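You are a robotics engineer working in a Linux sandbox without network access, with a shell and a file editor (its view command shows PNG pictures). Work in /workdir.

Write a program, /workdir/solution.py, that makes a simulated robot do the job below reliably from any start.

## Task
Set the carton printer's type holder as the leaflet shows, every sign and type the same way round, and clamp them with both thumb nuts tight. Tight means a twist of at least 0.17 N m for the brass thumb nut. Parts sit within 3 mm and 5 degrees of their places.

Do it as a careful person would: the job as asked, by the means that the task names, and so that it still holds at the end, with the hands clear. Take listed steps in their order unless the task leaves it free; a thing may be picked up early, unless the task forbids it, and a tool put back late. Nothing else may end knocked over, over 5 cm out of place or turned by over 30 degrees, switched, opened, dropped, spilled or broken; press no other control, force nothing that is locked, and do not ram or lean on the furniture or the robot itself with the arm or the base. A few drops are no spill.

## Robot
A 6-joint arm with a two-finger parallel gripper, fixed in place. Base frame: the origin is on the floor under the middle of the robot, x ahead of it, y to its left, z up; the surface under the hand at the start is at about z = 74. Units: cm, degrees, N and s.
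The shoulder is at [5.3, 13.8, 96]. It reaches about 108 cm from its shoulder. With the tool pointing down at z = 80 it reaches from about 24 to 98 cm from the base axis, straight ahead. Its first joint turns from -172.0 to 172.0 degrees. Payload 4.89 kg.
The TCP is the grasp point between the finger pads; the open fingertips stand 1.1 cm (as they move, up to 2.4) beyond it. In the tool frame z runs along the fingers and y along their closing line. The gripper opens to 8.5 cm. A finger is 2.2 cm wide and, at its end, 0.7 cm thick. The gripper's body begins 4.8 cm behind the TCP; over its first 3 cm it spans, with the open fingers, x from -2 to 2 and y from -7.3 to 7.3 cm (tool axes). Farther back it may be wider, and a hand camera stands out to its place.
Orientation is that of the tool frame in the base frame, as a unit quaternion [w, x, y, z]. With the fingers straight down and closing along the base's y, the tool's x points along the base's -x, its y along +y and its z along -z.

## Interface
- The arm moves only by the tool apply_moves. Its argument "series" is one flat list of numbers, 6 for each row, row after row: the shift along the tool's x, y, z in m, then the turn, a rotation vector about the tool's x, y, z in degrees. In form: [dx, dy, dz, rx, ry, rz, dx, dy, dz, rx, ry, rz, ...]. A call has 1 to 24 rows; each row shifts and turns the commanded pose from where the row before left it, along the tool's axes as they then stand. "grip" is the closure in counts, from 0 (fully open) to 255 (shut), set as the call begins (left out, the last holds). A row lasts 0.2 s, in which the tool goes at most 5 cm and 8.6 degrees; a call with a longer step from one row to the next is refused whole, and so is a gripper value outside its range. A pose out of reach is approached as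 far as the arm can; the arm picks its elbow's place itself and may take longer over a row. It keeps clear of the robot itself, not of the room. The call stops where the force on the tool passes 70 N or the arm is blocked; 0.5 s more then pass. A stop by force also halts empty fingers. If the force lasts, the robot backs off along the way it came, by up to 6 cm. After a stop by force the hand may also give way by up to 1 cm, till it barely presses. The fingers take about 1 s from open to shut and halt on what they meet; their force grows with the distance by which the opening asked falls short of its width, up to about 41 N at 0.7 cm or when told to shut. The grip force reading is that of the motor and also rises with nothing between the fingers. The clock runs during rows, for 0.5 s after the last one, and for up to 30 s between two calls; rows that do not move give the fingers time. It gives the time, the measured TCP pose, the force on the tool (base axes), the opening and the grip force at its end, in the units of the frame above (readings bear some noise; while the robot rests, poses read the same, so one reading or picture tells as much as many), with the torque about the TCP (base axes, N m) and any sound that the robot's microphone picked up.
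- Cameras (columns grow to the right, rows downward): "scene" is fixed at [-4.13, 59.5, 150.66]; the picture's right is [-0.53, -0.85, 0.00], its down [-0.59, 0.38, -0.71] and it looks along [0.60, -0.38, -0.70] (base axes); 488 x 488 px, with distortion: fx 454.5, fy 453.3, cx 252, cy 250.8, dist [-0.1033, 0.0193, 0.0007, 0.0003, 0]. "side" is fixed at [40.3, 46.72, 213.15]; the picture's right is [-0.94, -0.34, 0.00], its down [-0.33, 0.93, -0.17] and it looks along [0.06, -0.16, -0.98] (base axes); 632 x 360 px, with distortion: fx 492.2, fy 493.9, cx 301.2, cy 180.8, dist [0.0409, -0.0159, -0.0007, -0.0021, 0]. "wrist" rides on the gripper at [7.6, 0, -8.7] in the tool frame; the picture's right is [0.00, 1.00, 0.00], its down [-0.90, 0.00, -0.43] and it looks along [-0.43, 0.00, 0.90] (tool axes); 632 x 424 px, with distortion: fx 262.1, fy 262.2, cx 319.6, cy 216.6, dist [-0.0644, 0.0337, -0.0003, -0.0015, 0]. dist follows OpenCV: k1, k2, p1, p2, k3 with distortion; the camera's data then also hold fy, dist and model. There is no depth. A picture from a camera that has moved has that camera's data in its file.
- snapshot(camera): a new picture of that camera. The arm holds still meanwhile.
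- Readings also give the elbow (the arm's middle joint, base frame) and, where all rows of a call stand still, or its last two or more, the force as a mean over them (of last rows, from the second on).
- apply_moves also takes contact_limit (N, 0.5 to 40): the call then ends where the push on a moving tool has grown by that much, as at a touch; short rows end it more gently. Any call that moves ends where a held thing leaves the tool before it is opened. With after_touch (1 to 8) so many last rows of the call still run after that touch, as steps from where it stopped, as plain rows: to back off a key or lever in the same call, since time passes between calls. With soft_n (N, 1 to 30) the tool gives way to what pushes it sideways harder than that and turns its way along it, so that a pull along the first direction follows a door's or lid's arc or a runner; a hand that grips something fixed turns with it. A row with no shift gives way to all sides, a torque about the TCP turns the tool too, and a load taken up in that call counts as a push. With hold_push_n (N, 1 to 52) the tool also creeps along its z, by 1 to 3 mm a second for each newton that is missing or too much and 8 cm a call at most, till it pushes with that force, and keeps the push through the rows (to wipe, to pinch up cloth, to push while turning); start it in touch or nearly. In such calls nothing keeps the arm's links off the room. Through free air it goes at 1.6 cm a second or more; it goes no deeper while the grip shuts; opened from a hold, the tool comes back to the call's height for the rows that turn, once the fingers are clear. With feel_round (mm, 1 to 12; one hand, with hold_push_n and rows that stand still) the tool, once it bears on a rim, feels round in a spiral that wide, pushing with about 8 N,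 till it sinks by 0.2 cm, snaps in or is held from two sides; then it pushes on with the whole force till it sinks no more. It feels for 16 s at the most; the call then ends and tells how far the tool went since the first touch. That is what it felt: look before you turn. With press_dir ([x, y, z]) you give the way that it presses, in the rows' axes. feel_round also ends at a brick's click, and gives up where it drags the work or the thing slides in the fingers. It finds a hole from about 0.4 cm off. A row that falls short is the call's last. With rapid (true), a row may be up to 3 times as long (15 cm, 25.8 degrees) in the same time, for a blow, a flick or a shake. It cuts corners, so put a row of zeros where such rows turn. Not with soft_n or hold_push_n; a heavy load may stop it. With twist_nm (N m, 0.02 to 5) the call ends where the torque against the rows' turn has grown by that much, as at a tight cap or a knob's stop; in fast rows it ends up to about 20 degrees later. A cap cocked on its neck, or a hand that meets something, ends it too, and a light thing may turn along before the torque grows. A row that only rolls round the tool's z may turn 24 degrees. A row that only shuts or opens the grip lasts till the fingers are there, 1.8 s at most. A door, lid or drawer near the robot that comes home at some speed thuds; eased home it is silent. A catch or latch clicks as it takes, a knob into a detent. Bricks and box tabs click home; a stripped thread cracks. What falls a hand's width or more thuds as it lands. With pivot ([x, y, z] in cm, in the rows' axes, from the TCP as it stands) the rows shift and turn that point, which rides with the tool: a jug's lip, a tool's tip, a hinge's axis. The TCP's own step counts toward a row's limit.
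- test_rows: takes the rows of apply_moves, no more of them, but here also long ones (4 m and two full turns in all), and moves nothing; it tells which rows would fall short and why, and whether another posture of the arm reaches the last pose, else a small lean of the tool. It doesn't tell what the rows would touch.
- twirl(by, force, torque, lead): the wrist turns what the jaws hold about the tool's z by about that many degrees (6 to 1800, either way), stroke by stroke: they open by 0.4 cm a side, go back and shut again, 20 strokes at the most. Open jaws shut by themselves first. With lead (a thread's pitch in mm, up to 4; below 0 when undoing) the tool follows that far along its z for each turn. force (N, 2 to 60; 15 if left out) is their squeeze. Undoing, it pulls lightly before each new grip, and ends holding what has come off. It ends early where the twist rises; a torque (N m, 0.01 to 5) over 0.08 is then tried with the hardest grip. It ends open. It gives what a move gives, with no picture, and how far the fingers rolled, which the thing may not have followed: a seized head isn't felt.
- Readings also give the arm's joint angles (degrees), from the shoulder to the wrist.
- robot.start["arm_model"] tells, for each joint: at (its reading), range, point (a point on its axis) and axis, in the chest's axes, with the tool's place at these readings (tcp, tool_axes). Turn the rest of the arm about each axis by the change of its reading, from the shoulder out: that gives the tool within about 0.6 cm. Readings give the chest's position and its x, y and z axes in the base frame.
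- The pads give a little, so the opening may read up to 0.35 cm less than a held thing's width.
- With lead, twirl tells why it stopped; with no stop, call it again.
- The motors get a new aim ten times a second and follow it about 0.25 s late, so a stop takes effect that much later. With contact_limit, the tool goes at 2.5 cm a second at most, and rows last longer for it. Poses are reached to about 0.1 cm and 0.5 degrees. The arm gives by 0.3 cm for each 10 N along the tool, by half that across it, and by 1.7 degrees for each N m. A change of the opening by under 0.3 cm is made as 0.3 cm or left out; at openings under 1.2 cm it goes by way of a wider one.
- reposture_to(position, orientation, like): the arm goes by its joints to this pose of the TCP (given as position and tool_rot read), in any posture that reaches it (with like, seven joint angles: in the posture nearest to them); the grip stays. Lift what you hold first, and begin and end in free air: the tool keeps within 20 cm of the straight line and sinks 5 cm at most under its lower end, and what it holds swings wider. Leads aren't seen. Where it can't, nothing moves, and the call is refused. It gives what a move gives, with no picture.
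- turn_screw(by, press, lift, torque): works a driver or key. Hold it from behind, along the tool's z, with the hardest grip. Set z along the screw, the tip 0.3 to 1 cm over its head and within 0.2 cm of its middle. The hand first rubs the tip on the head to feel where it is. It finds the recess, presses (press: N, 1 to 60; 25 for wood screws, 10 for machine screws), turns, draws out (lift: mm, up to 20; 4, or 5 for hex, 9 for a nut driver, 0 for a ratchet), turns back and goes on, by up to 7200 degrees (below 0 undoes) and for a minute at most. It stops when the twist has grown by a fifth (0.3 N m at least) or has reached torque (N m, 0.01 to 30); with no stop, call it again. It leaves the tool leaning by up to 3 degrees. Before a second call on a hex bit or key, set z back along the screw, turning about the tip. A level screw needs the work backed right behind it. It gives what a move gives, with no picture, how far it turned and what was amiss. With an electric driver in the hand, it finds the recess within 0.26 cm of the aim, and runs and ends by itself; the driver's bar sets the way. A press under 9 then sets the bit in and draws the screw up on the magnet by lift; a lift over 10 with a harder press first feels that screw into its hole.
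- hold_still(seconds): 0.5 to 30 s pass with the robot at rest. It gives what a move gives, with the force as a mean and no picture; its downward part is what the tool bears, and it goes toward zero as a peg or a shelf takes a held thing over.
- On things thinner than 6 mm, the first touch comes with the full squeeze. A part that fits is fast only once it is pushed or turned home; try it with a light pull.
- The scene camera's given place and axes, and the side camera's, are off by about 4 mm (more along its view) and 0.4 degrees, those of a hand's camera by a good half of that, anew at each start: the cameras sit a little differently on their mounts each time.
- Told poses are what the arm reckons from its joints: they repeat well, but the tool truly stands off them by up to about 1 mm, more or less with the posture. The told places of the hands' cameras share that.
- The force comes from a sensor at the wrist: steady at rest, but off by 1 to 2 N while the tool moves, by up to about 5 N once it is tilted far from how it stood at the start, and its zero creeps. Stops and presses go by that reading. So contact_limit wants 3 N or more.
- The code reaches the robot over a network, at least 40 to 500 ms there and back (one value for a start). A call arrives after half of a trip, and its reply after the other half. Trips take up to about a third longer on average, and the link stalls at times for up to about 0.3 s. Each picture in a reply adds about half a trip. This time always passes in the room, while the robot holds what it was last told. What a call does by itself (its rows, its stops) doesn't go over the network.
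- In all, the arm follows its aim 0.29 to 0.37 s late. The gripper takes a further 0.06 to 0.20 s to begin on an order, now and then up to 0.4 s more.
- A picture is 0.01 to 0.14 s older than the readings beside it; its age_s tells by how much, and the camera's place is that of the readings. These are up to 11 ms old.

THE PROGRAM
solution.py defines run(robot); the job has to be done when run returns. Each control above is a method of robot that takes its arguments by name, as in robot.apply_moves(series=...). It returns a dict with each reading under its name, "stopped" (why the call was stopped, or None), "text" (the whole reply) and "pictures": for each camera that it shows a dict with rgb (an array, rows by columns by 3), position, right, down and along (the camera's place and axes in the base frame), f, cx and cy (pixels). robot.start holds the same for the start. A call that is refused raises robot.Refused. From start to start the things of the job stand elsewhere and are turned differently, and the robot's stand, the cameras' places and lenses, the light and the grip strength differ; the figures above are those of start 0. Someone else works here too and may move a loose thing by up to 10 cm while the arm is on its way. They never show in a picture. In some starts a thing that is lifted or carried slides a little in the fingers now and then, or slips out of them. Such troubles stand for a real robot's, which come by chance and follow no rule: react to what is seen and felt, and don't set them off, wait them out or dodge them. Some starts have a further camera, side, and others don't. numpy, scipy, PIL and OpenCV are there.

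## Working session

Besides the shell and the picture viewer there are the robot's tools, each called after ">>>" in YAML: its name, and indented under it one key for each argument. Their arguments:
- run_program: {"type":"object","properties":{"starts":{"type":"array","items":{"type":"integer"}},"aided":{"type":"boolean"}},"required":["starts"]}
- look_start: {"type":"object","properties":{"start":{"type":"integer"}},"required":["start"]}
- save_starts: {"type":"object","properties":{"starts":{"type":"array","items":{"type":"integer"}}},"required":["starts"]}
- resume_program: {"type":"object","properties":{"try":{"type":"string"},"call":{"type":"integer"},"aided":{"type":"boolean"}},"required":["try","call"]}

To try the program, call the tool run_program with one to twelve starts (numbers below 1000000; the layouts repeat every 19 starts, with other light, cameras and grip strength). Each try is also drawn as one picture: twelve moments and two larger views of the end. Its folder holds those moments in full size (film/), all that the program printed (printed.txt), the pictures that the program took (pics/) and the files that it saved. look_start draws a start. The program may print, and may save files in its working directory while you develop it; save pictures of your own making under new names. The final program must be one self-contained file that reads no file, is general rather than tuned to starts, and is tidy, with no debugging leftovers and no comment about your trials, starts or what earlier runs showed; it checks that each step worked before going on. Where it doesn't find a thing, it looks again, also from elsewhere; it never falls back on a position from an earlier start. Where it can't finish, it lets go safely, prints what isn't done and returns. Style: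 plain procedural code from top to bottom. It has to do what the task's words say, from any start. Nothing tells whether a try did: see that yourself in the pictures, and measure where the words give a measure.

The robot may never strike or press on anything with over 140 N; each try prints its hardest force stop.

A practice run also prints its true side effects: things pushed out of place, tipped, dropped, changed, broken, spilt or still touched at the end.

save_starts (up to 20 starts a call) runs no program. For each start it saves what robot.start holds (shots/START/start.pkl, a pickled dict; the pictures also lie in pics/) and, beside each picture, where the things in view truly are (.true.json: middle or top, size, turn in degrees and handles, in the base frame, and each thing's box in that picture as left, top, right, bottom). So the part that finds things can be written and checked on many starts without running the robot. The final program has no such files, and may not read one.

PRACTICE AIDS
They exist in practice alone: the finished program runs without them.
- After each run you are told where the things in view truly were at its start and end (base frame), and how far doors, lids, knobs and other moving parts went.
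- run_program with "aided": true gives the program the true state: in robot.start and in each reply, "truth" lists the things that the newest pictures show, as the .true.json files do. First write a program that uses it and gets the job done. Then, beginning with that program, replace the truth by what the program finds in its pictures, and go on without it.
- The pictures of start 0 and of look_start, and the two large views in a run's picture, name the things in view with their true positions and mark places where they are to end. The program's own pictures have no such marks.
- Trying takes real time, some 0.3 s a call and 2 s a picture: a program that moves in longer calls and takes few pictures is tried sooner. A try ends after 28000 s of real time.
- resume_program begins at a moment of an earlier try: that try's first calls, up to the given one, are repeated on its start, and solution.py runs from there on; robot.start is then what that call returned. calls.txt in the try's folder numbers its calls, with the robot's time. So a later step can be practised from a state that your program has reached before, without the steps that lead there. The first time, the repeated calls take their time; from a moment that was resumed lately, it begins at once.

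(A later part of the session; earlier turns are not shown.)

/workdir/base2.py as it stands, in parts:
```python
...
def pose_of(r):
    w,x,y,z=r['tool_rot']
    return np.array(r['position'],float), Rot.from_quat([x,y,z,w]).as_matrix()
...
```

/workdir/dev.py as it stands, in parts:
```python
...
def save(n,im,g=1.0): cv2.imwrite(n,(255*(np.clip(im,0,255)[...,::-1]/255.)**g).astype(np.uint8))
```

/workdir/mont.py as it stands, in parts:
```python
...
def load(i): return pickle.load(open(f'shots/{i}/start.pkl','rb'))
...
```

>>> run_program:
  starts: [0]
  aided: true

```text
start 0: the program ran to its end; ended at 181 s after 95 calls; force stops 0; side effects: none; picture: runs/008_start0/film.png
truly, at the start (base frame, cm): type holder middle [58.4, 29.2, 76.0], turned -57.0 degrees; arrows block middle [28.5, 38.6, 75.5], turned -85.0 degrees; glass block middle [29.8, 27.7, 75.5], turned 136.0 degrees; umbrella block middle [41.5, 57.9, 75.5], turned 48.0 degrees; letter ar type middle [74.8, 11.4, 75.5], turned -156.0 degrees; figure four type middle [72.4, -3.7, 75.5], turned -102.0 degrees; figure seven type middle [82.5, 12.7, 75.5], turned 61.0 degrees; letter ef type middle [43.6, 42.2, 75.5], turned 106.0 degrees; figure two type middle [49.3, 5.5, 75.5], turned -78.0 degrees; clamp bar middle [45.4, 21.9, 74.9], turned -51.0 degrees; brass thumb nut middle [45.3, 10.4, 74.7], turned 98.0 degrees; brass thumb nut middle [42.9, 15.5, 74.7], turned -102.0 degrees; letter tee type middle [59.4, 2.8, 75.5], turned -45.0 degrees; leaflet middle [73.8, 51.3, 87.3], turned -51.0 degrees
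truly, at the end (base frame, cm): type holder middle [58.4, 29.2, 76.0], turned -57.0 degrees; arrows block middle [28.5, 38.6, 75.5], turned -85.0 degrees; glass block middle [30.6, 26.5, 75.5], turned 136.0 degrees; umbrella block middle [41.5, 57.9, 75.5], turned 48.0 degrees; letter ar type middle [74.8, 11.4, 75.5], turned -156.0 degrees; figure four type middle [72.4, -3.7, 75.5], turned -102.0 degrees; figure seven type middle [82.5, 12.7, 75.5], turned 61.0 degrees; letter ef type middle [53.7, 30.0, 76.6], turned -58.0 degrees; figure two type middle [52.0, 32.7, 76.6], turned -57.0 degrees; clamp bar middle [58.1, 29.1, 76.9], turned -57.0 degrees; brass thumb nut middle [45.3, 10.4, 74.7], turned 98.0 degrees; brass thumb nut middle [64.4, 19.3, 77.8], turned -102.0 degrees; letter tee type middle [59.4, 2.8, 75.5], turned -45.0 degrees; leaflet middle [73.8, 51.3, 87.3], turned -51.0 degrees
s was asked; the commanded pose now lies on the row's line, as far along as the tool got"]
feel [58.08 29.2  79.25] [-0.09 -0.38] [ 0.06  0.36 -0.26] [-0.4, -1.8, 1.0] [-0.06, -0.06, -0.03] 0.6 40.6 100.9 ['stopped in row 4: it sank and bears again, or is held from two sides; the commanded pose is now the measured one']
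open [58.08 29.2  79.25] [-0.09 -0.38] [-0.1   0.05 -0.  ] [-0.4, 0.2, -0.2] [-0.02, -0.04, -0.01] 1.2 0.1 103.4 []
go [58.08 29.2  84.  ] 122.8 err [-0.02  0.    0.  ] [-0.09  0.31 -0.25] [-0.2, -0.1, -0.2] 1.2 0.1 None 105.2
[{'name': 'type holder', 'centre': [58.4, 29.2, 76.0], 'size': [27.0, 13.6, 3.9], 'yaw': -57.0, 'tilt': 0, 'foot_top_z': [74.0, 77.9]}, {'name': 'clamp bar', 'centre': [58.1, 29.1, 76.9], 'size': [25.6, 2.6, 1.9], 'yaw': -57.0, 'tilt': 0, 'foot_top_z': [75.9, 77.8]}]
go [42.98 15.61 84.  ] 122.8 err [-0.04  0.07 -0.1 ] [-0.41 -0.04  0.01] [-0.7, 0.6, -0.4] 3.99 0.0 None 107.5
go [42.98 15.61 76.75] 122.8 err [-0.05  0.06  0.  ] [-0.1   0.05  0.11] [0.1, 0.0, 0.3] 3.99 0.0 None 109.3
grip [42.93 15.67 76.75] [  3.09 -20.44] [-0.16 -0.05  0.11] [0.6, 0.0, 0.8] [0.0, 0.08, 0.0] 2.4 41.0 111.3 []
go [42.98 15.61 84.  ] 122.8 err [-0.07  0.   -0.08] [-0.16 -0.05  0.11] [0.2, 0.2, -0.9] 2.4 40.8 None 113.0
go [64.39 19.36 84.  ] 122.8 err [-0.05 -0.   -0.03] [-0.16 -0.05  0.11] [0.0, -0.1, -0.3] 2.4 41.0 None 115.4
go [64.39 19.36 80.95] 122.8 err [0.   0.06 0.02] [-0.16 -0.05  0.11] [-0.1, 0.3, 0.1] 2.4 40.9 None 117.0
go [64.38 19.3  80.93] 122.8 err [0.1  0.07 0.04] [-0.16 -0.05  0.11] [0.0, 0.6, -0.5] 2.4 41.1 None 118.1
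down [64.45 19.31 80.62] [11.68 -0.38] [-0.16 -0.05  0.11] [0.5, -0.3, 1.2] [0.04, 0.05, 0.01] 2.4 40.8 120.7 ["stopped in row 7: the force on the tool changed by as much as was asked; the commanded pose now lies on the row's line, as far along as the tool got"]
feel [64.34 19.44 79.99] [11.51 -0.4 ] [ 0.1  -0.05 -0.  ] [-0.1, 0.1, 1.6] [0.0, -0.07, 0.01] 2.4 40.6 125.4 ['stopped in row 4: it sank and bears again, or is held from two sides; the commanded pose is now the measured one']
twirl [64.43 19.35 79.82] [11.63 -0.37] [ 0.93  0.27 -0.71] [-0.7, 0.4, -0.2] [-0.05, -0.09, 0.0] 3.63 0.0 180.8 ['fingers rolled: 720.0\nstrokes: 6']
[{'name': 'brass thumb nut', 'centre': [45.3, 10.4, 74.7], 'size': [2.5, 2.5, 1.4], 'yaw': 98.0, 'tilt': 0, 'foot_top_z': [74.0, 75.4]}, {'name': 'brass thumb nut', 'centre': [64.4, 19.3, 77.8], 'size': [2.5, 2.5, 1.4], 'yaw': -102.0, 'tilt': 0, 'foot_top_z': [77.1, 78.5]}]
```

```bash
cd /workdir; grep -v '^go.*None' $(ls -d runs/*|tail -1)/printed.txt
```

```text
grip [29.95 27.88 77.64] [-14.21 -24.74] [-0.59  0.36  0.16] [0.4, -1.4, 10.9] [-0.19, 0.23, 0.0] 6.03 25.4 8.2 []
go [29.84 27.83 83.  ] 316.0 err [ 0.06  0.01 -0.01] [0.19 0.17 0.16] [0.1, 0.6, -0.2] 0.36 1.0 stopped in row 2: the held thing left the tool; the commanded pose is now the measured one 10.1
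down [61.19 31.04 77.96] [0.05 3.23] [-0.05 -0.1   0.11] [-0.1, 0.1, 0.3] [-0.02, -0.01, 0.0] 0.0 33.2 23.8 []
open [61.2  31.04 77.97] [0.06 3.24] [0. 0. 0.] [0.1, -0.2, 0.2] [0.03, 0.03, 0.02] 5.25 0.1 26.2 []
[{'name': 'type holder', 'centre': [58.4, 29.2, 76.0], 'size': [27.0, 13.6, 3.9], 'yaw': -57.0, 'tilt': 0, 'foot_top_z': [74.0, 77.9]}, {'name': 'glass block', 'centre': [30.6, 26.5, 75.5], 'size': [4.8, 5.2, 3.0], 'yaw': 136.0, 'tilt': 0, 'foot_top_z': [74.0, 77.0]}]
grip [43.64 42.33 77.44] [-18.94  -5.41] [-0.3   0.37  0.06] [-0.5, -0.2, -0.1] [0.04, -0.08, 0.02] 3.6 41.0 34.2 []
down [53.72 30.05 78.56] [-3.16 -3.58] [0.05 0.1  0.17] [0.3, -0.2, 1.5] [0.05, 0.06, 0.01] 3.6 40.9 48.4 ["stopped in row 12: the force on the tool changed by as much as was asked; the commanded pose now lies on the row's line, as far along as the tool got"]
open [53.72 30.05 78.56] [-3.16 -3.58] [ 0.06  0.1  -0.  ] [0.3, -0.6, 0.5] [0.09, 0.06, 0.01] 4.47 0.0 50.3 []
[{'name': 'type holder', 'centre': [58.4, 29.2, 76.0], 'size': [27.0, 13.6, 3.9], 'yaw': -57.0, 'tilt': 0, 'foot_top_z': [74.0, 77.9]}, {'name': 'letter ef type', 'centre': [53.7, 30.0, 76.6], 'size': [2.8, 4.4, 3.0], 'yaw': -58.0, 'tilt': 0, 'foot_top_z': [75.1, 78.1]}]
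grip [49.31  5.63 77.4 ] [ 14.98 -20.51] [-0.32 -0.03 -0.09] [-0.3, 0.0, 1.3] [0.0, -0.01, 0.0] 3.6 40.9 63.6 []
down [51.92 32.79 78.5 ] [-6.44 -3.61] [-0.26  0.01  0.01] [-0.3, 0.2, 1.3] [0.0, -0.07, 0.0] 3.6 40.6 73.4 ["stopped in row 12: the force on the tool changed by as much as was asked; the commanded pose now lies on the row's line, as far along as the tool got"]
open [51.92 32.79 78.5 ] [-6.44 -3.61] [0. 0. 0.] [-0.3, 0.2, 1.0] [-0.03, -0.03, 0.01] 4.47 0.0 75.2 []
[{'name': 'type holder', 'centre': [58.4, 29.2, 76.0], 'size': [27.0, 13.6, 3.9], 'yaw': -57.0, 'tilt': 0, 'foot_top_z': [74.0, 77.9]}, {'name': 'figure two type', 'centre': [51.9, 32.7, 76.6], 'size': [2.8, 4.4, 3.0], 'yaw': -57.0, 'tilt': 0, 'foot_top_z': [75.1, 78.1]}]
grip [45.31 21.98 77.4 ] [ -0.93 -15.02] [-0.05 -0.1   0.03] [0.3, 0.5, 0.8] [-0.02, 0.0, 0.03] 0.6 39.6 82.5 []
weigh [45.4 22.  83. ] [ -0.9  -14.94] [-0.05 -0.1   0.03] [-0.2, -0.1, -2.1] [0.02, -0.01, -0.01] 0.6 40.2 85.9 []
down [58.1  29.09 79.72] [ 0.02 -0.42] [ 0.35 -0.32  0.01] [0.1, 0.2, -0.8] [0.03, 0.01, 0.04] 0.6 39.9 94.2 ["stopped in row 18: the force on the tool changed by as much as was asked; the commanded pose now lies on the row's line, as far along as the tool got"]
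feel [58.08 29.2  79.25] [-0.09 -0.38] [ 0.06  0.36 -0.26] [-0.4, -1.8, 1.0] [-0.06, -0.06, -0.03] 0.6 40.6 100.9 ['stopped in row 4: it sank and bears again, or is held from two sides; the commanded pose is now the measured one']
open [58.08 29.2  79.25] [-0.09 -0.38] [-0.1   0.05 -0.  ] [-0.4, 0.2, -0.2] [-0.02, -0.04, -0.01] 1.2 0.1 103.4 []
[{'name': 'type holder', 'centre': [58.4, 29.2, 76.0], 'size': [27.0, 13.6, 3.9], 'yaw': -57.0, 'tilt': 0, 'foot_top_z': [74.0, 77.9]}, {'name': 'clamp bar', 'centre': [58.1, 29.1, 76.9], 'size': [25.6, 2.6, 1.9], 'yaw': -57.0, 'tilt': 0, 'foot_top_z': [75.9, 77.8]}]
grip [42.93 15.67 76.75] [  3.09 -20.44] [-0.16 -0.05  0.11] [0.6, 0.0, 0.8] [0.0, 0.08, 0.0] 2.4 41.0 111.3 []
down [64.45 19.31 80.62] [11.68 -0.38] [-0.16 -0.05  0.11] [0.5, -0.3, 1.2] [0.04, 0.05, 0.01] 2.4 40.8 120.7 ["stopped in row 7: the force on the tool changed by as much as was asked; the commanded pose now lies on the row's line, as far along as the tool got"]
feel [64.34 19.44 79.99] [11.51 -0.4 ] [ 0.1  -0.05 -0.  ] [-0.1, 0.1, 1.6] [0.0, -0.07, 0.01] 2.4 40.6 125.4 ['stopped in row 4: it sank and bears again, or is held from two sides; the commanded pose is now the measured one']
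twirl [64.43 19.35 79.82] [11.63 -0.37] [ 0.93  0.27 -0.71] [-0.7, 0.4, -0.2] [-0.05, -0.09, 0.0] 3.63 0.0 180.8 ['fingers rolled: 720.0\nstrokes: 6']
[{'name': 'brass thumb nut', 'centre': [45.3, 10.4, 74.7], 'size': [2.5, 2.5, 1.4], 'yaw': 98.0, 'tilt': 0, 'foot_top_z': [74.0, 75.4]}, {'name': 'brass thumb nut', 'centre': [64.4, 19.3, 77.8], 'size': [2.5, 2.5, 1.4], 'yaw': -102.0, 'tilt': 0, 'foot_top_z': [77.1, 78.5]}]
```

```bash
cd /workdir && python3 - <<'E'
from dev import *
import pickle
V=[pickle.load(open(f,'rb')) for f in sorted(glob.glob('runs/008_start0/v*.pkl'))]
for i,v in enumerate(V[:5]): print(i,v['tag'],[t['centre'] for t in v['truth'] if t['name']=='glass block'])
def lab(v):
    a=v['pic']['rgb'].copy(); cv2.putText(a,v['tag'],(5,20),0,0.7,(0,255,0),2); return a
sel=[0,1,2,8,10,12,13,14,15]
ims=[lab(V[i]) for i in sel]
save('a0.png',np.vstack([np.hstack(ims[i:i+3]) for i in (0,3,6)]),0.75)
print([(i,v['tag']) for i,v in enumerate(V)])
sel=[24,26,27,28,29,30,32,33,34,36,38,39,40,41,42]
ims=[lab(V[i]) for i in sel]
save('a1.png',np.vstack([np.hstack(ims[i:i+3]) for i in (0,3,6,9,12)]),0.75)
E
```

```text
0 pre glass block [[29.8, 27.7, 75.5]]
1 open glass block [[31.4, 27.1, 75.5]]
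2 grip glass block [[31.4, 27.1, 75.5]]
3 lift glass block [[30.6, 26.5, 75.5]]
4 hover glass block [[30.6, 26.5, 75.5]]
[(0, 'pre glass block'), (1, 'open glass block'), (2, 'grip glass block'), (3, 'lift glass block'), (4, 'hover glass block'), (5, 'low glass block'), (6, 'down glass block'), (7, 'after glass block'), (8, 'pre letter ef type'), (9, 'open letter ef type'), (10, 'grip letter ef type'), (11, 'lift letter ef type'), (12, 'hover letter ef type'), (13, 'low letter ef type'), (14, 'down letter ef type'), (15, 'after letter ef type'), (16, 'pre figure two type'), (17, 'open figure two type'), (18, 'grip figure two type'), (19, 'lift figure two type'), (20, 'hover figure two type'), (21, 'low figure two type'), (22, 'down figure two type'), (23, 'after figure two type'), (24, 'pre bar'), (25, 'open bar'), (26, 'grip bar'), (27, 'lift bar'), (28, 'hover bar'), (29, 'low bar'), (30, 'down bar'), (31, 'felt bar'), (32, 'opened bar'), (33, 'after bar'), (34, 'pre nut'), (35, 'open nut'), (36, 'grip nut'), (37, 'lift nut'), (38, 'hover nut'), (39, 'low nut'), (40, 'down nut'), (41, 'felt nut'), (42, 'twirled')]
```

View /workdir/a0.png

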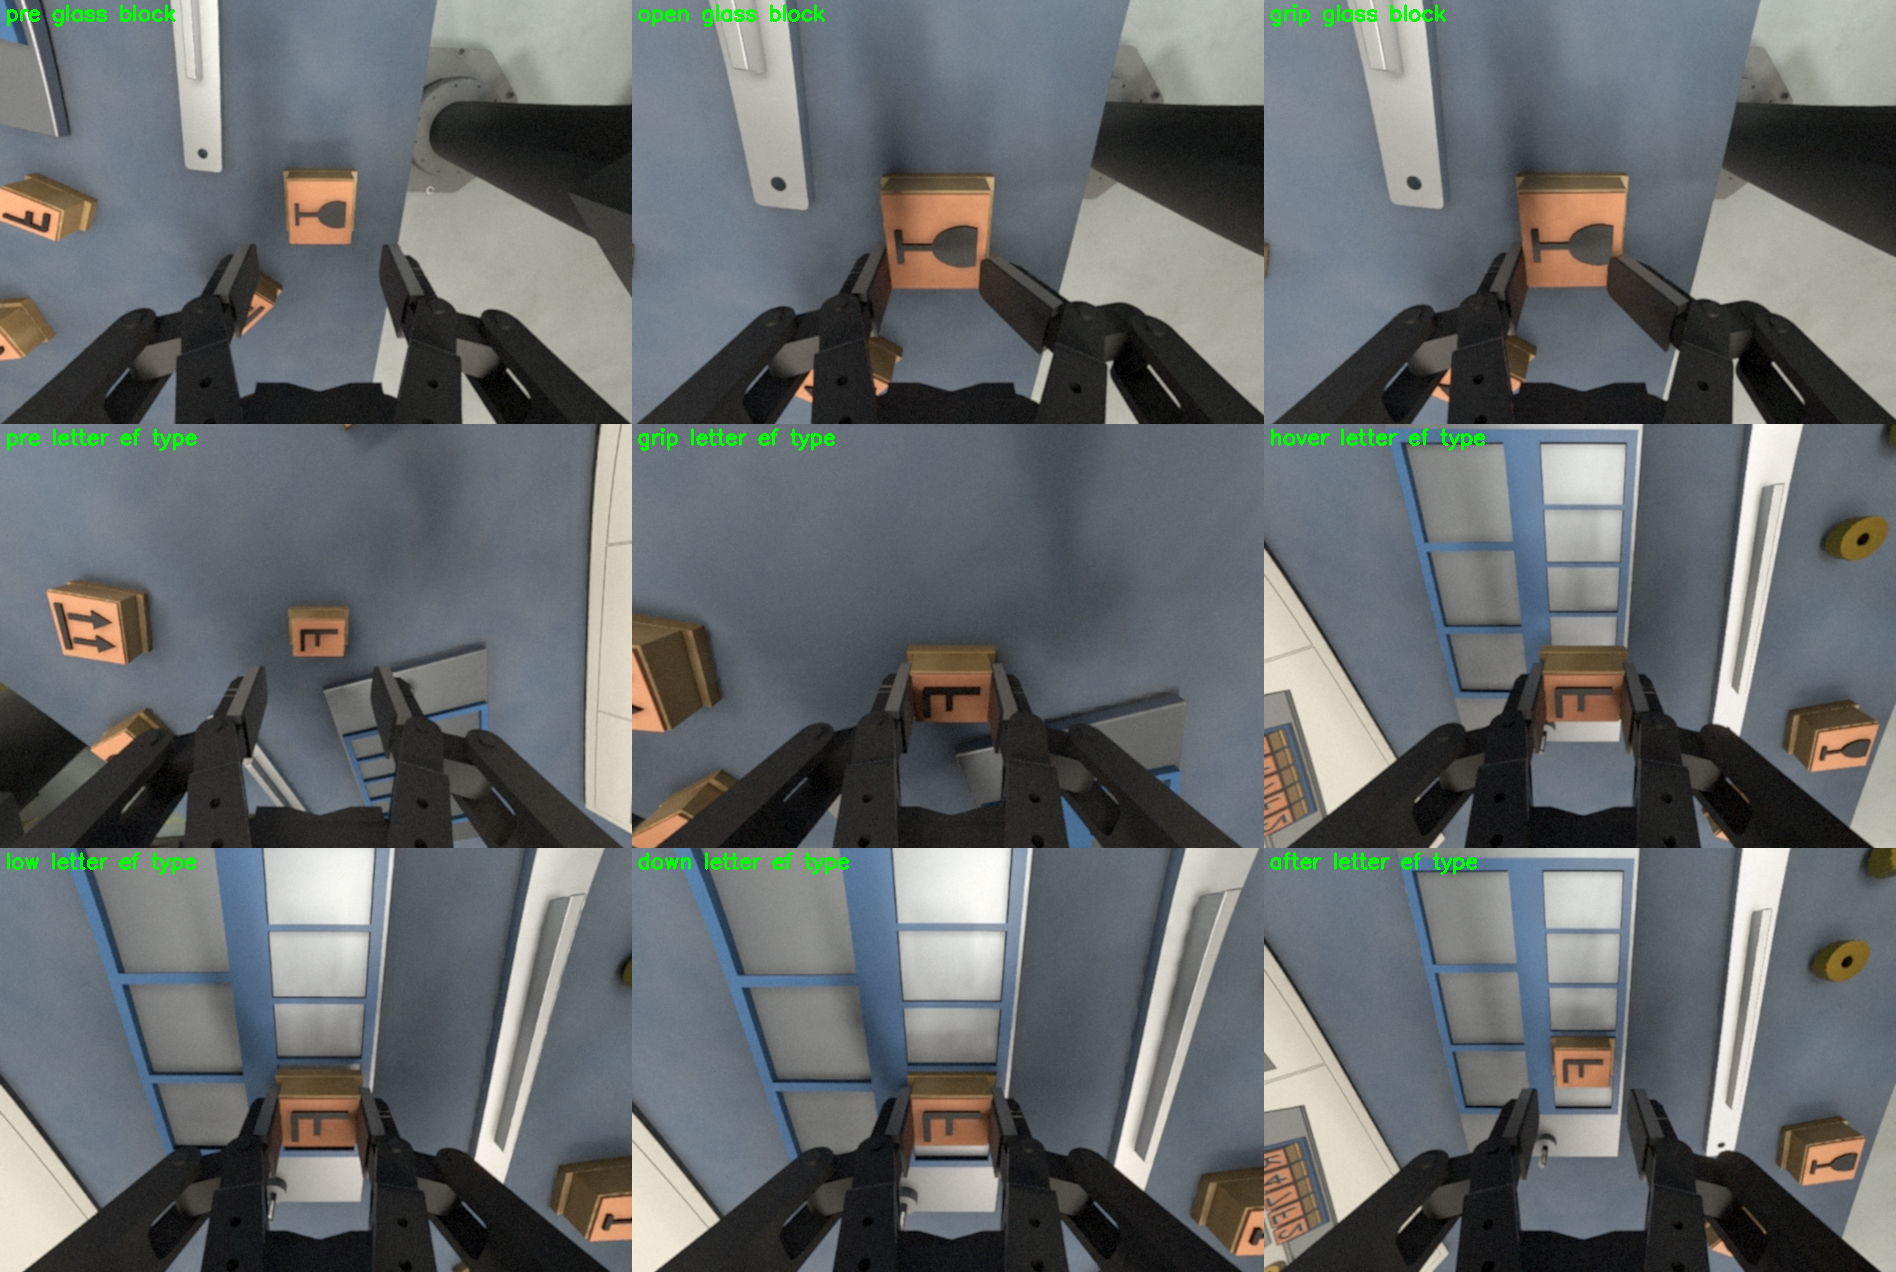

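View /workdir/a1.png

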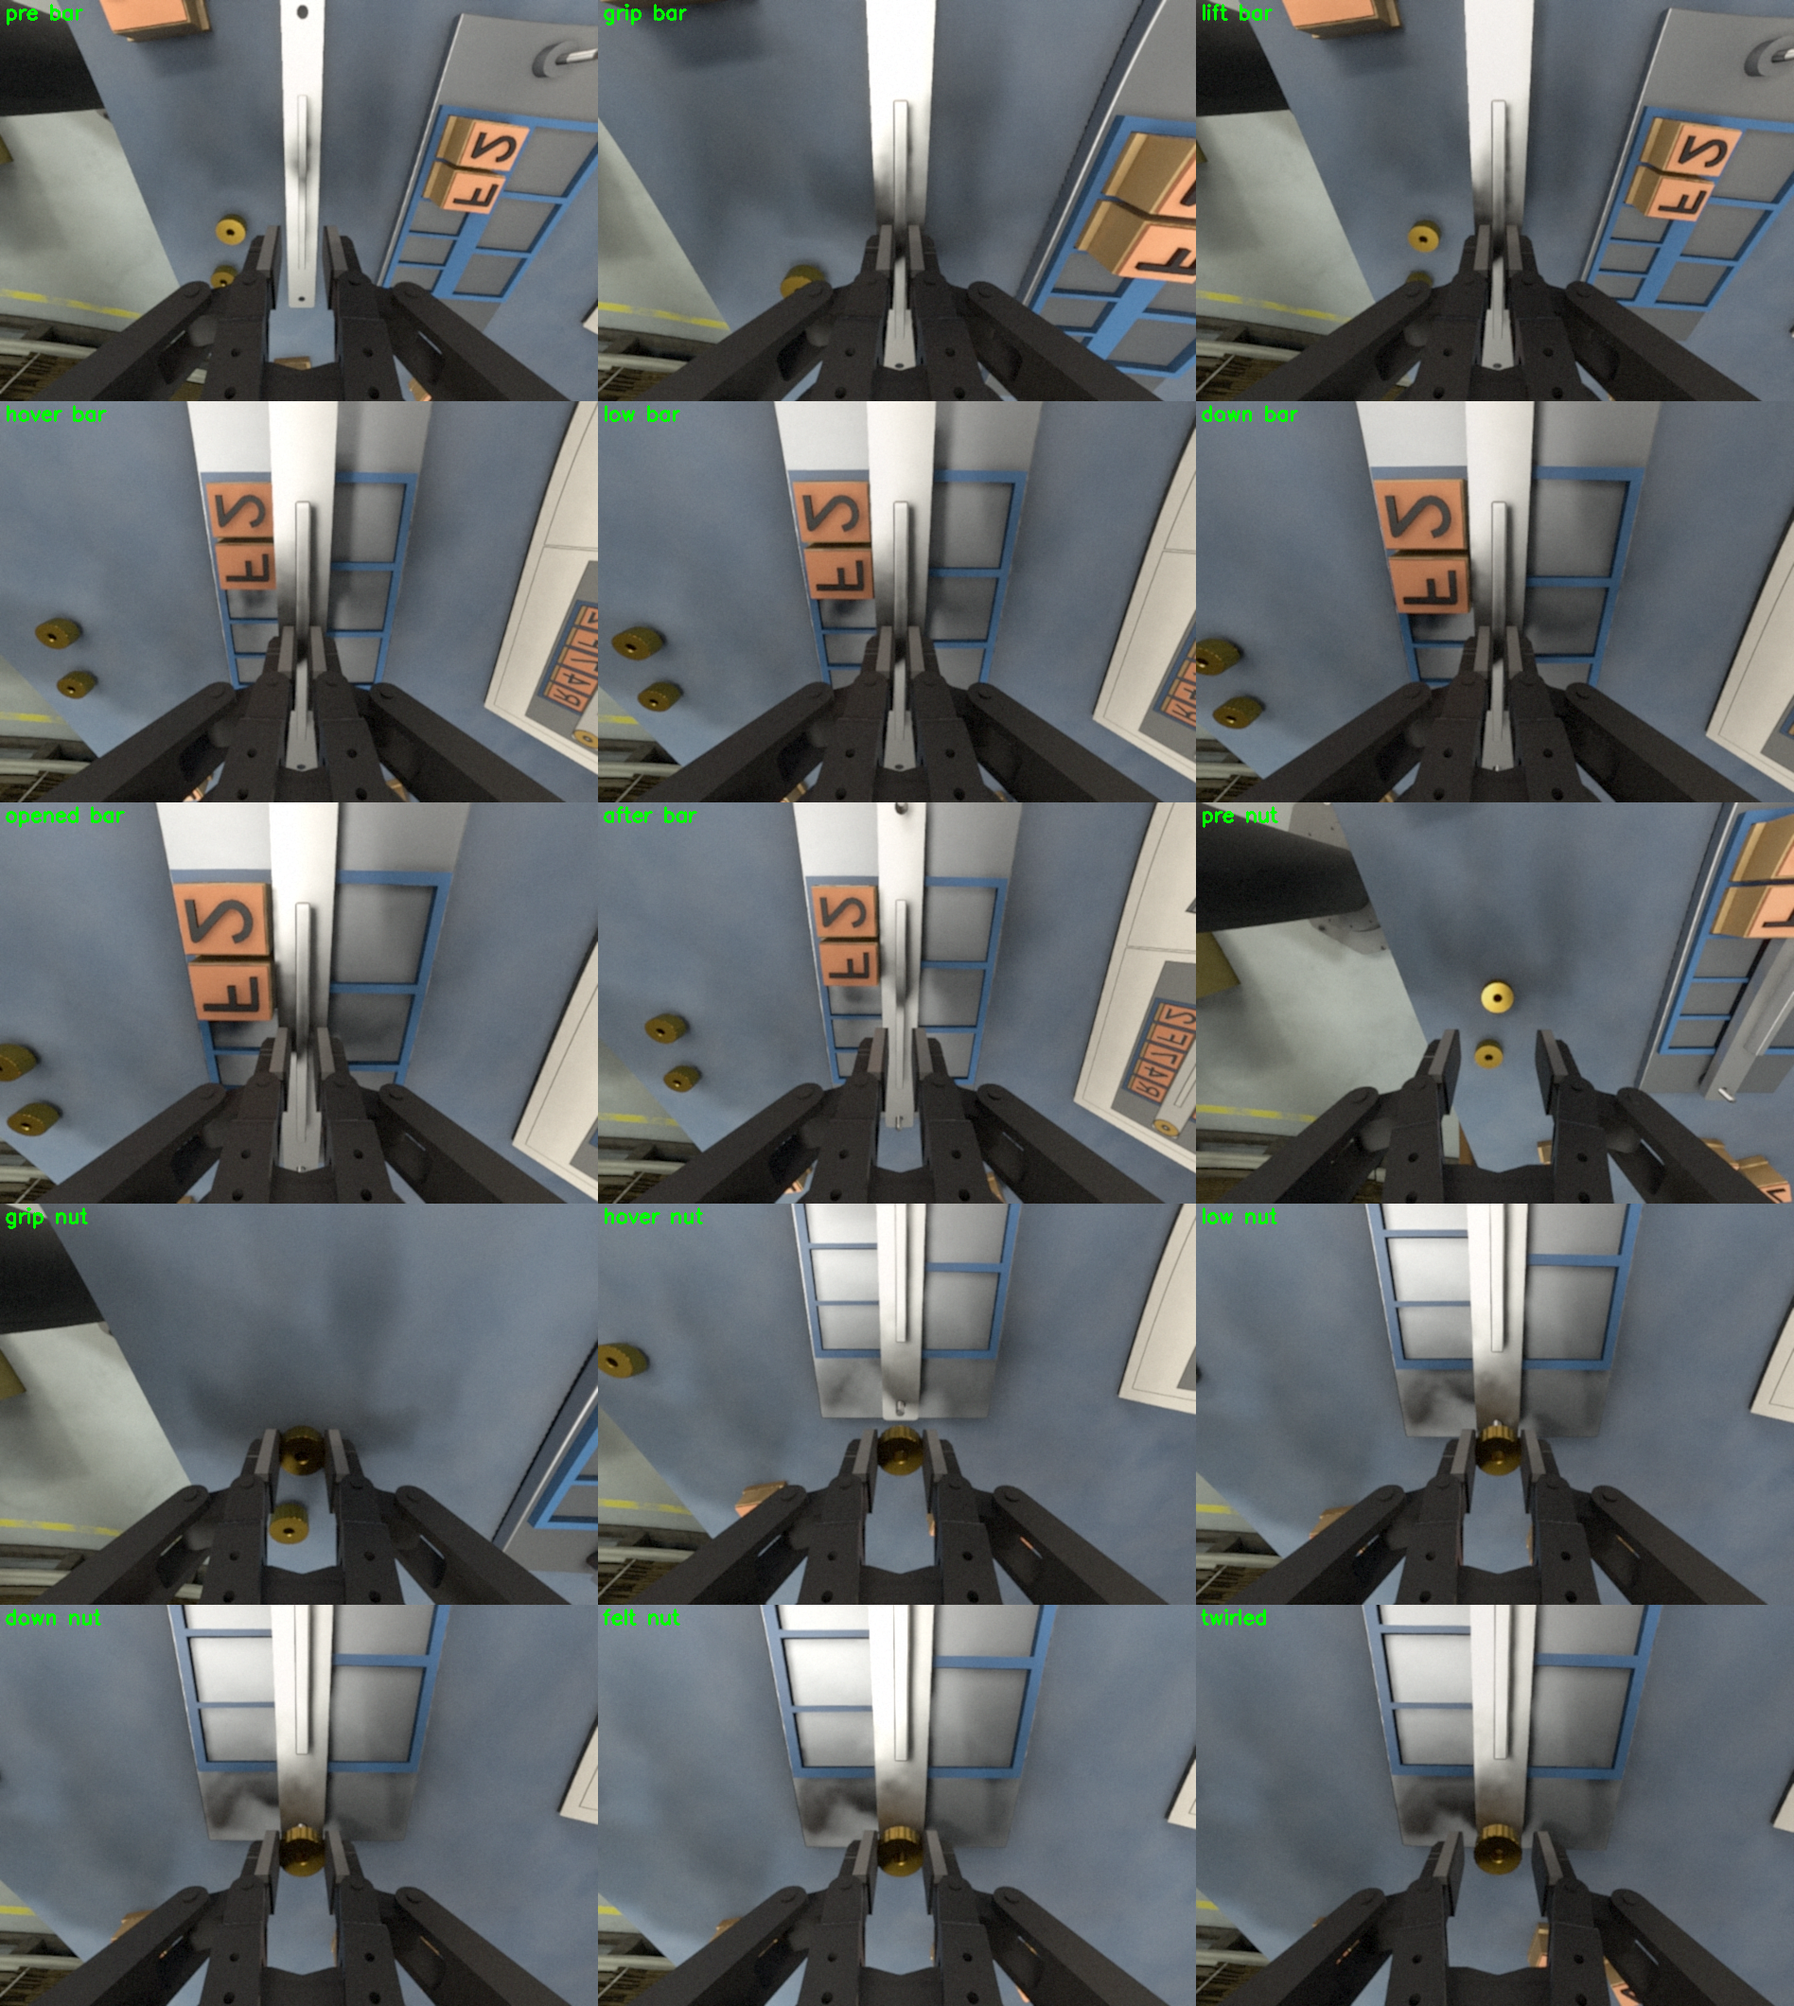

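```bash
cd /workdir && tail -32 runs/008_start0/calls.txt | paste - - - -; cat base2.py > solution.py; cat >> solution.py <<'E'
def run(robot):
    def call(tag,f,**k):
        r=getattr(robot,f)(**k); p,R=pose_of(r)
        print(tag,p,round(np.degrees(np.arctan2(R[1,0],R[0,0])),1),r['wrist_force'],r['ft_torque'],r['finger_gap'],r['finger_force'],r['clock'],r['text'].split('chest axes')[1].split('\n',1)[1:],[k for k in r][14:])
        return r
    def nut(): print([t for t in robot.snapshot(camera='wrist')['truth'] if 'nut' in t['name'] or 'holder' in t['name'] or 'bar' in t['name']])
    for i in range(3):
        r=call('twirl','twirl',by=1080,lead=1.0,torque=0.25); nut()
        if r.get('fingers rolled',0) and abs(r['fingers rolled']-1080)>5: break
    call('rest','hold_still',seconds=0.5)
    call('grip','apply_moves',series=[0]*6,grip=255)
    for i in range(14):
        r=call('turn','apply_moves',series=[0,0,0,0,0,1]*2)
        if abs(r['ft_torque'][2])>0.6: break
    nut()
E
```

```text
64 85.9 s hold_still	65 87.7 s apply_moves	66 88.0 s snapshot	67 89.3 s apply_moves
68 89.6 s snapshot	69 94.2 s apply_moves	70 94.4 s snapshot	71 100.9 s apply_moves
72 101.2 s snapshot	73 103.4 s apply_moves	74 103.6 s snapshot	75 105.2 s apply_moves
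76 105.4 s snapshot	77 107.5 s apply_moves	78 107.8 s snapshot	79 109.3 s apply_moves
80 109.5 s snapshot	81 111.3 s apply_moves	82 111.5 s snapshot	83 113.0 s apply_moves
84 113.3 s snapshot	85 115.4 s apply_moves	86 115.7 s snapshot	87 117.0 s apply_moves
88 118.1 s apply_moves	89 118.4 s snapshot	90 120.7 s apply_moves	91 121.0 s snapshot
92 125.4 s apply_moves	93 125.7 s snapshot	94 180.8 s twirl	95 181.0 s snapshot
```

>>> resume_program:
  try: "008_start0"
  call: 94
  aided: true

```text
start 0: the program ran to its end; ended at 273 s after 19 calls; force stops 0; side effects: pp nut1 is still touched; picture: runs/009_start0/film.png
truly, at the start (base frame, cm): type holder middle [58.4, 29.2, 76.0], turned -57.0 degrees; arrows block middle [28.5, 38.6, 75.5], turned -85.0 degrees; glass block middle [29.8, 27.7, 75.5], turned 136.0 degrees; umbrella block middle [41.5, 57.9, 75.5], turned 48.0 degrees; letter ar type middle [74.8, 11.4, 75.5], turned -156.0 degrees; figure four type middle [72.4, -3.7, 75.5], turned -102.0 degrees; figure seven type middle [82.5, 12.7, 75.5], turned 61.0 degrees; letter ef type middle [43.6, 42.2, 75.5], turned 106.0 degrees; figure two type middle [49.3, 5.5, 75.5], turned -78.0 degrees; clamp bar middle [45.4, 21.9, 74.9], turned -51.0 degrees; brass thumb nut middle [45.3, 10.4, 74.7], turned 98.0 degrees; brass thumb nut middle [42.9, 15.5, 74.7], turned -102.0 degrees; letter tee type middle [59.4, 2.8, 75.5], turned -45.0 degrees; leaflet middle [73.8, 51.3, 87.3], turned -51.0 degrees
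truly, at the end (base frame, cm): type holder middle [58.4, 29.2, 76.0], turned -57.0 degrees; arrows block middle [28.5, 38.6, 75.5], turned -85.0 degrees; glass block middle [30.6, 26.5, 75.5], turned 136.0 degrees; umbrella block middle [41.5, 57.9, 75.5], turned 48.0 degrees; letter ar type middle [74.8, 11.4, 75.5], turned -156.0 degrees; figure four type middle [72.4, -3.7, 75.5], turned -102.0 degrees; figure seven type middle [82.5, 12.7, 75.5], turned 61.0 degrees; letter ef type middle [53.7, 30.0, 76.6], turned -58.0 degrees; figure two type middle [52.0, 32.7, 76.6], turned -57.0 degrees; clamp bar middle [58.1, 29.1, 76.9], turned -57.0 degrees; brass thumb nut middle [45.3, 10.4, 74.7], turned 98.0 degrees; brass thumb nut middle [64.4, 19.3, 77.5], turned -35.0 degrees; letter tee type middle [59.4, 2.8, 75.5], turned -45.0 degrees; leaflet middle [73.8, 51.3, 87.3], turned -51.0 degrees
, 74.7], 'size': [2.5, 2.5, 1.4], 'yaw': 98.0, 'tilt': 0, 'foot_top_z': [74.0, 75.4]}, {'name': 'brass thumb nut', 'centre': [64.4, 19.3, 77.5], 'size': [2.5, 2.5, 1.4], 'yaw': -12.0, 'tilt': 0, 'foot_top_z': [76.8, 78.2]}]
rest [64.4  19.34 79.57] 33.8 [-0.5, 0.0, 0.0] [0.0, -0.06, 0.0] 3.72 0.2 251.3 [] ['truth', 'pictures']
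grip [64.4  19.34 79.57] 33.8 [-1.0, 0.7, 0.1] [-0.04, -0.1, 0.01] 2.4 41.0 253.1 [] ['chest axes', 'truth', 'pictures']
turn [64.4  19.34 79.57] 32.0 [-0.7, 0.3, -0.1] [-0.03, -0.08, 0.02] 2.4 40.7 254.4 [] ['truth', 'pictures']
turn [64.4  19.34 79.57] 29.7 [-0.4, -0.3, -0.3] [0.04, -0.04, 0.03] 2.4 41.3 255.8 [] ['truth', 'pictures']
turn [64.4  19.34 79.57] 27.8 [-0.6, 0.1, -0.7] [-0.02, -0.06, 0.03] 2.4 40.7 257.2 [] ['truth', 'pictures']
turn [64.4  19.34 79.57] 25.7 [-0.5, 0.3, 0.1] [-0.05, -0.06, 0.03] 2.4 40.5 258.5 [] ['truth', 'pictures']
turn [64.4  19.34 79.57] 23.9 [0.0, 0.2, 0.1] [-0.05, 0.02, 0.02] 2.4 40.7 259.9 [] ['truth', 'pictures']
turn [64.4  19.34 79.57] 21.7 [-0.2, 0.3, 0.2] [-0.06, -0.02, 0.02] 2.4 40.8 261.2 [] ['truth', 'pictures']
turn [64.4  19.34 79.57] 19.9 [-0.1, 0.7, -0.2] [-0.1, 0.0, 0.03] 2.4 41.0 262.7 [] ['truth', 'pictures']
turn [64.4  19.34 79.57] 17.7 [0.5, -0.2, -0.4] [0.02, 0.09, 0.03] 2.4 40.6 264.1 [] ['truth', 'pictures']
turn [64.4  19.34 79.57] 15.6 [0.1, 0.3, 0.1] [-0.05, 0.01, 0.03] 2.4 40.9 265.5 [] ['truth', 'pictures']
turn [64.4  19.34 79.57] 13.8 [-0.8, -0.2, -0.1] [0.03, -0.1, 0.02] 2.4 40.3 266.8 [] ['truth', 'pictures']
turn [64.4  19.34 79.57] 11.8 [-0.7, 0.2, 0.4] [-0.04, -0.11, 0.02] 2.4 41.2 268.2 [] ['truth', 'pictures']
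turn [64.4  19.34 79.57] 10.2 [1.1, 2.5, -0.6] [0.0, -0.07, 0.03] 2.4 40.7 269.6 [] ['truth', 'pictures']
turn [64.39 19.33 79.57] 10.2 [0.2, 10.1, -0.4] [-0.07, -0.09, -0.03] 2.4 40.7 271.0 [] ['truth', 'pictures']
turn [64.38 19.3  79.56] 9.8 [-0.2, 14.6, -0.3] [-0.03, -0.08, 0.02] 2.4 41.2 272.4 [] ['truth', 'pictures']
[{'name': 'type holder', 'centre': [58.4, 29.2, 76.0], 'size': [27.0, 13.6, 3.9], 'yaw': -57.0, 'tilt': 0, 'foot_top_z': [74.0, 77.9]}, {'name': 'clamp bar', 'centre': [58.1, 29.1, 76.9], 'size': [25.6, 2.6, 1.9], 'yaw': -57.0, 'tilt': 0, 'foot_top_z': [75.9, 77.8]}, {'name': 'brass thumb nut', 'centre': [45.3, 10.4, 74.7], 'size': [2.5, 2.5, 1.4], 'yaw': 98.0, 'tilt': 0, 'foot_top_z': [74.0, 75.4]}, {'name': 'brass thumb nut', 'centre': [64.4, 19.3, 77.5], 'size': [2.5, 2.5, 1.4], 'yaw': -35.0, 'tilt': 0, 'foot_top_z': [76.8, 78.2]}]
```

```bash
cd /workdir; grep -v '^go.*None' $(ls -d runs/*|tail -1)/printed.txt
```

```text
twirl [64.4  19.33 79.57] 33.8 [-0.5, 0.1, -0.1] [-0.01, -0.07, 0.0] 3.72 0.0 249.6 ['fingers rolled: 990.0\nstrokes: 7'] ['fingers rolled', 'strokes', 'truth', 'pictures']
[{'name': 'type holder', 'centre': [58.4, 29.2, 76.0], 'size': [27.0, 13.6, 3.9], 'yaw': -57.0, 'tilt': 0, 'foot_top_z': [74.0, 77.9]}, {'name': 'clamp bar', 'centre': [58.1, 29.1, 76.9], 'size': [25.6, 2.6, 1.9], 'yaw': -57.0, 'tilt': 0, 'foot_top_z': [75.9, 77.8]}, {'name': 'brass thumb nut', 'centre': [45.3, 10.4, 74.7], 'size': [2.5, 2.5, 1.4], 'yaw': 98.0, 'tilt': 0, 'foot_top_z': [74.0, 75.4]}, {'name': 'brass thumb nut', 'centre': [64.4, 19.3, 77.5], 'size': [2.5, 2.5, 1.4], 'yaw': -12.0, 'tilt': 0, 'foot_top_z': [76.8, 78.2]}]
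rest [64.4  19.34 79.57] 33.8 [-0.5, 0.0, 0.0] [0.0, -0.06, 0.0] 3.72 0.2 251.3 [] ['truth', 'pictures']
grip [64.4  19.34 79.57] 33.8 [-1.0, 0.7, 0.1] [-0.04, -0.1, 0.01] 2.4 41.0 253.1 [] ['chest axes', 'truth', 'pictures']
turn [64.4  19.34 79.57] 32.0 [-0.7, 0.3, -0.1] [-0.03, -0.08, 0.02] 2.4 40.7 254.4 [] ['truth', 'pictures']
turn [64.4  19.34 79.57] 29.7 [-0.4, -0.3, -0.3] [0.04, -0.04, 0.03] 2.4 41.3 255.8 [] ['truth', 'pictures']
turn [64.4  19.34 79.57] 27.8 [-0.6, 0.1, -0.7] [-0.02, -0.06, 0.03] 2.4 40.7 257.2 [] ['truth', 'pictures']
turn [64.4  19.34 79.57] 25.7 [-0.5, 0.3, 0.1] [-0.05, -0.06, 0.03] 2.4 40.5 258.5 [] ['truth', 'pictures']
turn [64.4  19.34 79.57] 23.9 [0.0, 0.2, 0.1] [-0.05, 0.02, 0.02] 2.4 40.7 259.9 [] ['truth', 'pictures']
turn [64.4  19.34 79.57] 21.7 [-0.2, 0.3, 0.2] [-0.06, -0.02, 0.02] 2.4 40.8 261.2 [] ['truth', 'pictures']
turn [64.4  19.34 79.57] 19.9 [-0.1, 0.7, -0.2] [-0.1, 0.0, 0.03] 2.4 41.0 262.7 [] ['truth', 'pictures']
turn [64.4  19.34 79.57] 17.7 [0.5, -0.2, -0.4] [0.02, 0.09, 0.03] 2.4 40.6 264.1 [] ['truth', 'pictures']
turn [64.4  19.34 79.57] 15.6 [0.1, 0.3, 0.1] [-0.05, 0.01, 0.03] 2.4 40.9 265.5 [] ['truth', 'pictures']
turn [64.4  19.34 79.57] 13.8 [-0.8, -0.2, -0.1] [0.03, -0.1, 0.02] 2.4 40.3 266.8 [] ['truth', 'pictures']
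turn [64.4  19.34 79.57] 11.8 [-0.7, 0.2, 0.4] [-0.04, -0.11, 0.02] 2.4 41.2 268.2 [] ['truth', 'pictures']
turn [64.4  19.34 79.57] 10.2 [1.1, 2.5, -0.6] [0.0, -0.07, 0.03] 2.4 40.7 269.6 [] ['truth', 'pictures']
turn [64.39 19.33 79.57] 10.2 [0.2, 10.1, -0.4] [-0.07, -0.09, -0.03] 2.4 40.7 271.0 [] ['truth', 'pictures']
turn [64.38 19.3  79.56] 9.8 [-0.2, 14.6, -0.3] [-0.03, -0.08, 0.02] 2.4 41.2 272.4 [] ['truth', 'pictures']
[{'name': 'type holder', 'centre': [58.4, 29.2, 76.0], 'size': [27.0, 13.6, 3.9], 'yaw': -57.0, 'tilt': 0, 'foot_top_z': [74.0, 77.9]}, {'name': 'clamp bar', 'centre': [58.1, 29.1, 76.9], 'size': [25.6, 2.6, 1.9], 'yaw': -57.0, 'tilt': 0, 'foot_top_z': [75.9, 77.8]}, {'name': 'brass thumb nut', 'centre': [45.3, 10.4, 74.7], 'size': [2.5, 2.5, 1.4], 'yaw': 98.0, 'tilt': 0, 'foot_top_z': [74.0, 75.4]}, {'name': 'brass thumb nut', 'centre': [64.4, 19.3, 77.5], 'size': [2.5, 2.5, 1.4], 'yaw': -35.0, 'tilt': 0, 'foot_top_z': [76.8, 78.2]}]
```

```bash
cd /workdir && cat base2.py > solution.py; cat >> solution.py <<'E'
def run(robot):
    def call(tag,f,**k):
        r=getattr(robot,f)(**k); p,R=pose_of(r)
        print(tag,p,round(np.degrees(np.arctan2(R[1,0],R[0,0])),1),r['wrist_force'],r['ft_torque'],r['finger_gap'],r['finger_force'],r['clock'],r['stopped'],r['text'].split('chest axes')[1].split('\n',1)[1:],[k for k in r][14:])
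        return r
    def nut(): print([(t['centre'],t['yaw']) for t in robot.snapshot(camera='wrist')['truth'] if 'nut' in t['name'] or 'holder' in t['name'] or 'bar' in t['name']])
    r=call('round','apply_moves',series=[0,0,0,0,0,-23]*5)
    for i in range(4):
        r=call('twirl','twirl',by=1800,lead=1.0,torque=0.25); nut()
        if len(r['text'].split('chest axes')[1].split('\n'))>3: break
    call('rest','hold_still',seconds=0.5)
    h=np.degrees(np.arctan2(*pose_of(r)[1][1::-1,0]))%360
    call('round','apply_moves',series=[0,0,0,0,0,(h-200)/10]*10)
    call('grip','apply_moves',series=[0]*6,grip=255)
    for i in range(24):
        r=call('turn','apply_moves',series=[0,0,0,0,0,1]*2)
        if i%4==0: nut()
    nut()
E
```

```text
(no output)
```

>>> resume_program:
  try: "008_start0"
  call: 94
  aided: true

```text
start 0: the program ran to its end; ended at 335 s after 39 calls; force stops 0; side effects: pp nut1 is still touched; picture: runs/010_start0/film.png
truly, at the start (base frame, cm): type holder middle [58.4, 29.2, 76.0], turned -57.0 degrees; arrows block middle [28.5, 38.6, 75.5], turned -85.0 degrees; glass block middle [29.8, 27.7, 75.5], turned 136.0 degrees; umbrella block middle [41.5, 57.9, 75.5], turned 48.0 degrees; letter ar type middle [74.8, 11.4, 75.5], turned -156.0 degrees; figure four type middle [72.4, -3.7, 75.5], turned -102.0 degrees; figure seven type middle [82.5, 12.7, 75.5], turned 61.0 degrees; letter ef type middle [43.6, 42.2, 75.5], turned 106.0 degrees; figure two type middle [49.3, 5.5, 75.5], turned -78.0 degrees; clamp bar middle [45.4, 21.9, 74.9], turned -51.0 degrees; brass thumb nut middle [45.3, 10.4, 74.7], turned 98.0 degrees; brass thumb nut middle [42.9, 15.5, 74.7], turned -102.0 degrees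; letter tee type middle [59.4, 2.8, 75.5], turned -45.0 degrees; leaflet middle [73.8, 51.3, 87.3], turned -51.0 degrees
truly, at the end (base frame, cm): type holder middle [58.4, 29.2, 76.0], turned -57.0 degrees; arrows block middle [28.5, 38.6, 75.5], turned -85.0 degrees; glass block middle [30.6, 26.5, 75.5], turned 136.0 degrees; umbrella block middle [41.5, 57.9, 75.5], turned 48.0 degrees; letter ar type middle [74.8, 11.4, 75.5], turned -156.0 degrees; figure four type middle [72.4, -3.7, 75.5], turned -102.0 degrees; figure seven type middle [82.5, 12.7, 75.5], turned 61.0 degrees; letter ef type middle [53.7, 30.0, 76.6], turned -58.0 degrees; figure two type middle [51.9, 32.7, 76.6], turned -57.0 degrees; clamp bar middle [58.1, 29.1, 76.9], turned -57.0 degrees; brass thumb nut middle [45.3, 10.4, 74.7], turned 98.0 degrees; brass thumb nut middle [64.4, 19.3, 77.4], turned -143.0 degrees; letter tee type middle [59.4, 2.8, 75.5], turned -45.0 degrees; leaflet middle [73.8, 51.3, 87.3], turned -51.0 degrees
 [-0.6, -0.8, 0.1] [0.31, -0.07, 0.14] 2.4 41.2 310.1 None [] ['truth', 'pictures']
turn [64.4  19.31 79.5 ] -177.1 [0.0, -1.2, 0.6] [0.09, 0.03, 0.33] 2.4 40.8 311.4 None [] ['truth', 'pictures']
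[([58.4, 29.2, 76.0], -57.0), ([58.1, 29.1, 76.9], -57.0), ([45.3, 10.4, 74.7], 98.0), ([64.4, 19.3, 77.4], -131.0)]
turn [64.4  19.31 79.5 ] -179.0 [0.6, 1.1, -0.2] [-0.25, 0.03, 0.33] 2.43 40.6 313.2 None [] ['truth', 'pictures']
turn [64.41 19.32 79.49] 178.7 [0.3, -1.0, -0.3] [-0.05, 0.1, 0.26] 2.43 40.9 314.6 None [] ['truth', 'pictures']
turn [64.4  19.31 79.49] 177.0 [-1.3, 0.1, 0.3] [0.14, -0.18, 0.28] 2.43 40.6 316.0 None [] ['truth', 'pictures']
turn [64.4  19.31 79.49] 174.8 [1.2, -0.6, 0.0] [0.01, -0.08, 0.43] 2.43 41.1 317.4 None [] ['truth', 'pictures']
[([58.4, 29.2, 76.0], -57.0), ([58.1, 29.1, 76.9], -57.0), ([45.3, 10.4, 74.7], 98.0), ([64.4, 19.3, 77.4], -137.0)]
turn [64.41 19.31 79.48] 172.8 [0.3, 0.4, 0.6] [0.03, -0.1, 0.42] 2.43 41.0 319.2 None [] ['truth', 'pictures']
turn [64.41 19.31 79.48] 170.9 [0.3, -0.1, 0.1] [0.06, -0.11, 0.47] 2.43 40.8 320.6 None [] ['truth', 'pictures']
turn [64.4  19.31 79.48] 169.0 [0.0, 0.3, 0.0] [-0.08, -0.07, 0.46] 2.43 40.3 322.0 None [] ['truth', 'pictures']
turn [64.4  19.31 79.48] 166.4 [-2.4, -0.5, 0.1] [0.18, -0.12, 0.15] 2.49 40.7 324.4 None [] ['truth', 'pictures']
[([58.4, 29.2, 76.0], -57.0), ([58.1, 29.1, 76.9], -57.0), ([45.3, 10.4, 74.7], 98.0), ([64.4, 19.3, 77.4], -141.0)]
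turn [64.41 19.31 79.49] 164.9 [0.0, -0.4, 0.3] [-0.21, -0.02, 0.38] 2.49 41.2 326.2 None [] ['truth', 'pictures']
turn [64.4  19.31 79.49] 162.8 [-1.0, -0.7, -0.2] [-0.03, -0.03, 0.31] 2.49 40.6 327.6 None [] ['truth', 'pictures']
turn [64.4  19.31 79.5 ] 160.8 [-0.1, 0.0, -0.3] [-0.12, -0.11, 0.38] 2.49 40.3 328.9 None [] ['truth', 'pictures']
turn [64.4  19.31 79.5 ] 158.8 [0.1, -0.7, 0.2] [0.09, 0.02, 0.33] 2.49 40.9 330.3 None [] ['truth', 'pictures']
[([58.4, 29.2, 76.0], -57.0), ([58.1, 29.1, 76.9], -57.0), ([45.3, 10.4, 74.7], 98.0), ([64.4, 19.3, 77.4], -143.0)]
turn [64.4  19.31 79.51] 156.8 [-0.8, -1.0, -0.1] [0.07, -0.1, 0.32] 2.49 41.2 332.1 None [] ['truth', 'pictures']
turn [64.4  19.31 79.52] 154.7 [-1.6, -0.6, -0.2] [0.1, -0.18, 0.25] 2.49 41.2 333.5 None [] ['truth', 'pictures']
turn [64.4  19.31 79.52] 152.6 [-1.0, 0.0, 0.0] [-0.22, -0.04, 0.19] 2.49 41.0 334.9 None [] ['truth', 'pictures']
[([58.4, 29.2, 76.0], -57.0), ([58.1, 29.1, 76.9], -57.0), ([45.3, 10.4, 74.7], 98.0), ([64.4, 19.3, 77.4], -143.0)]
```

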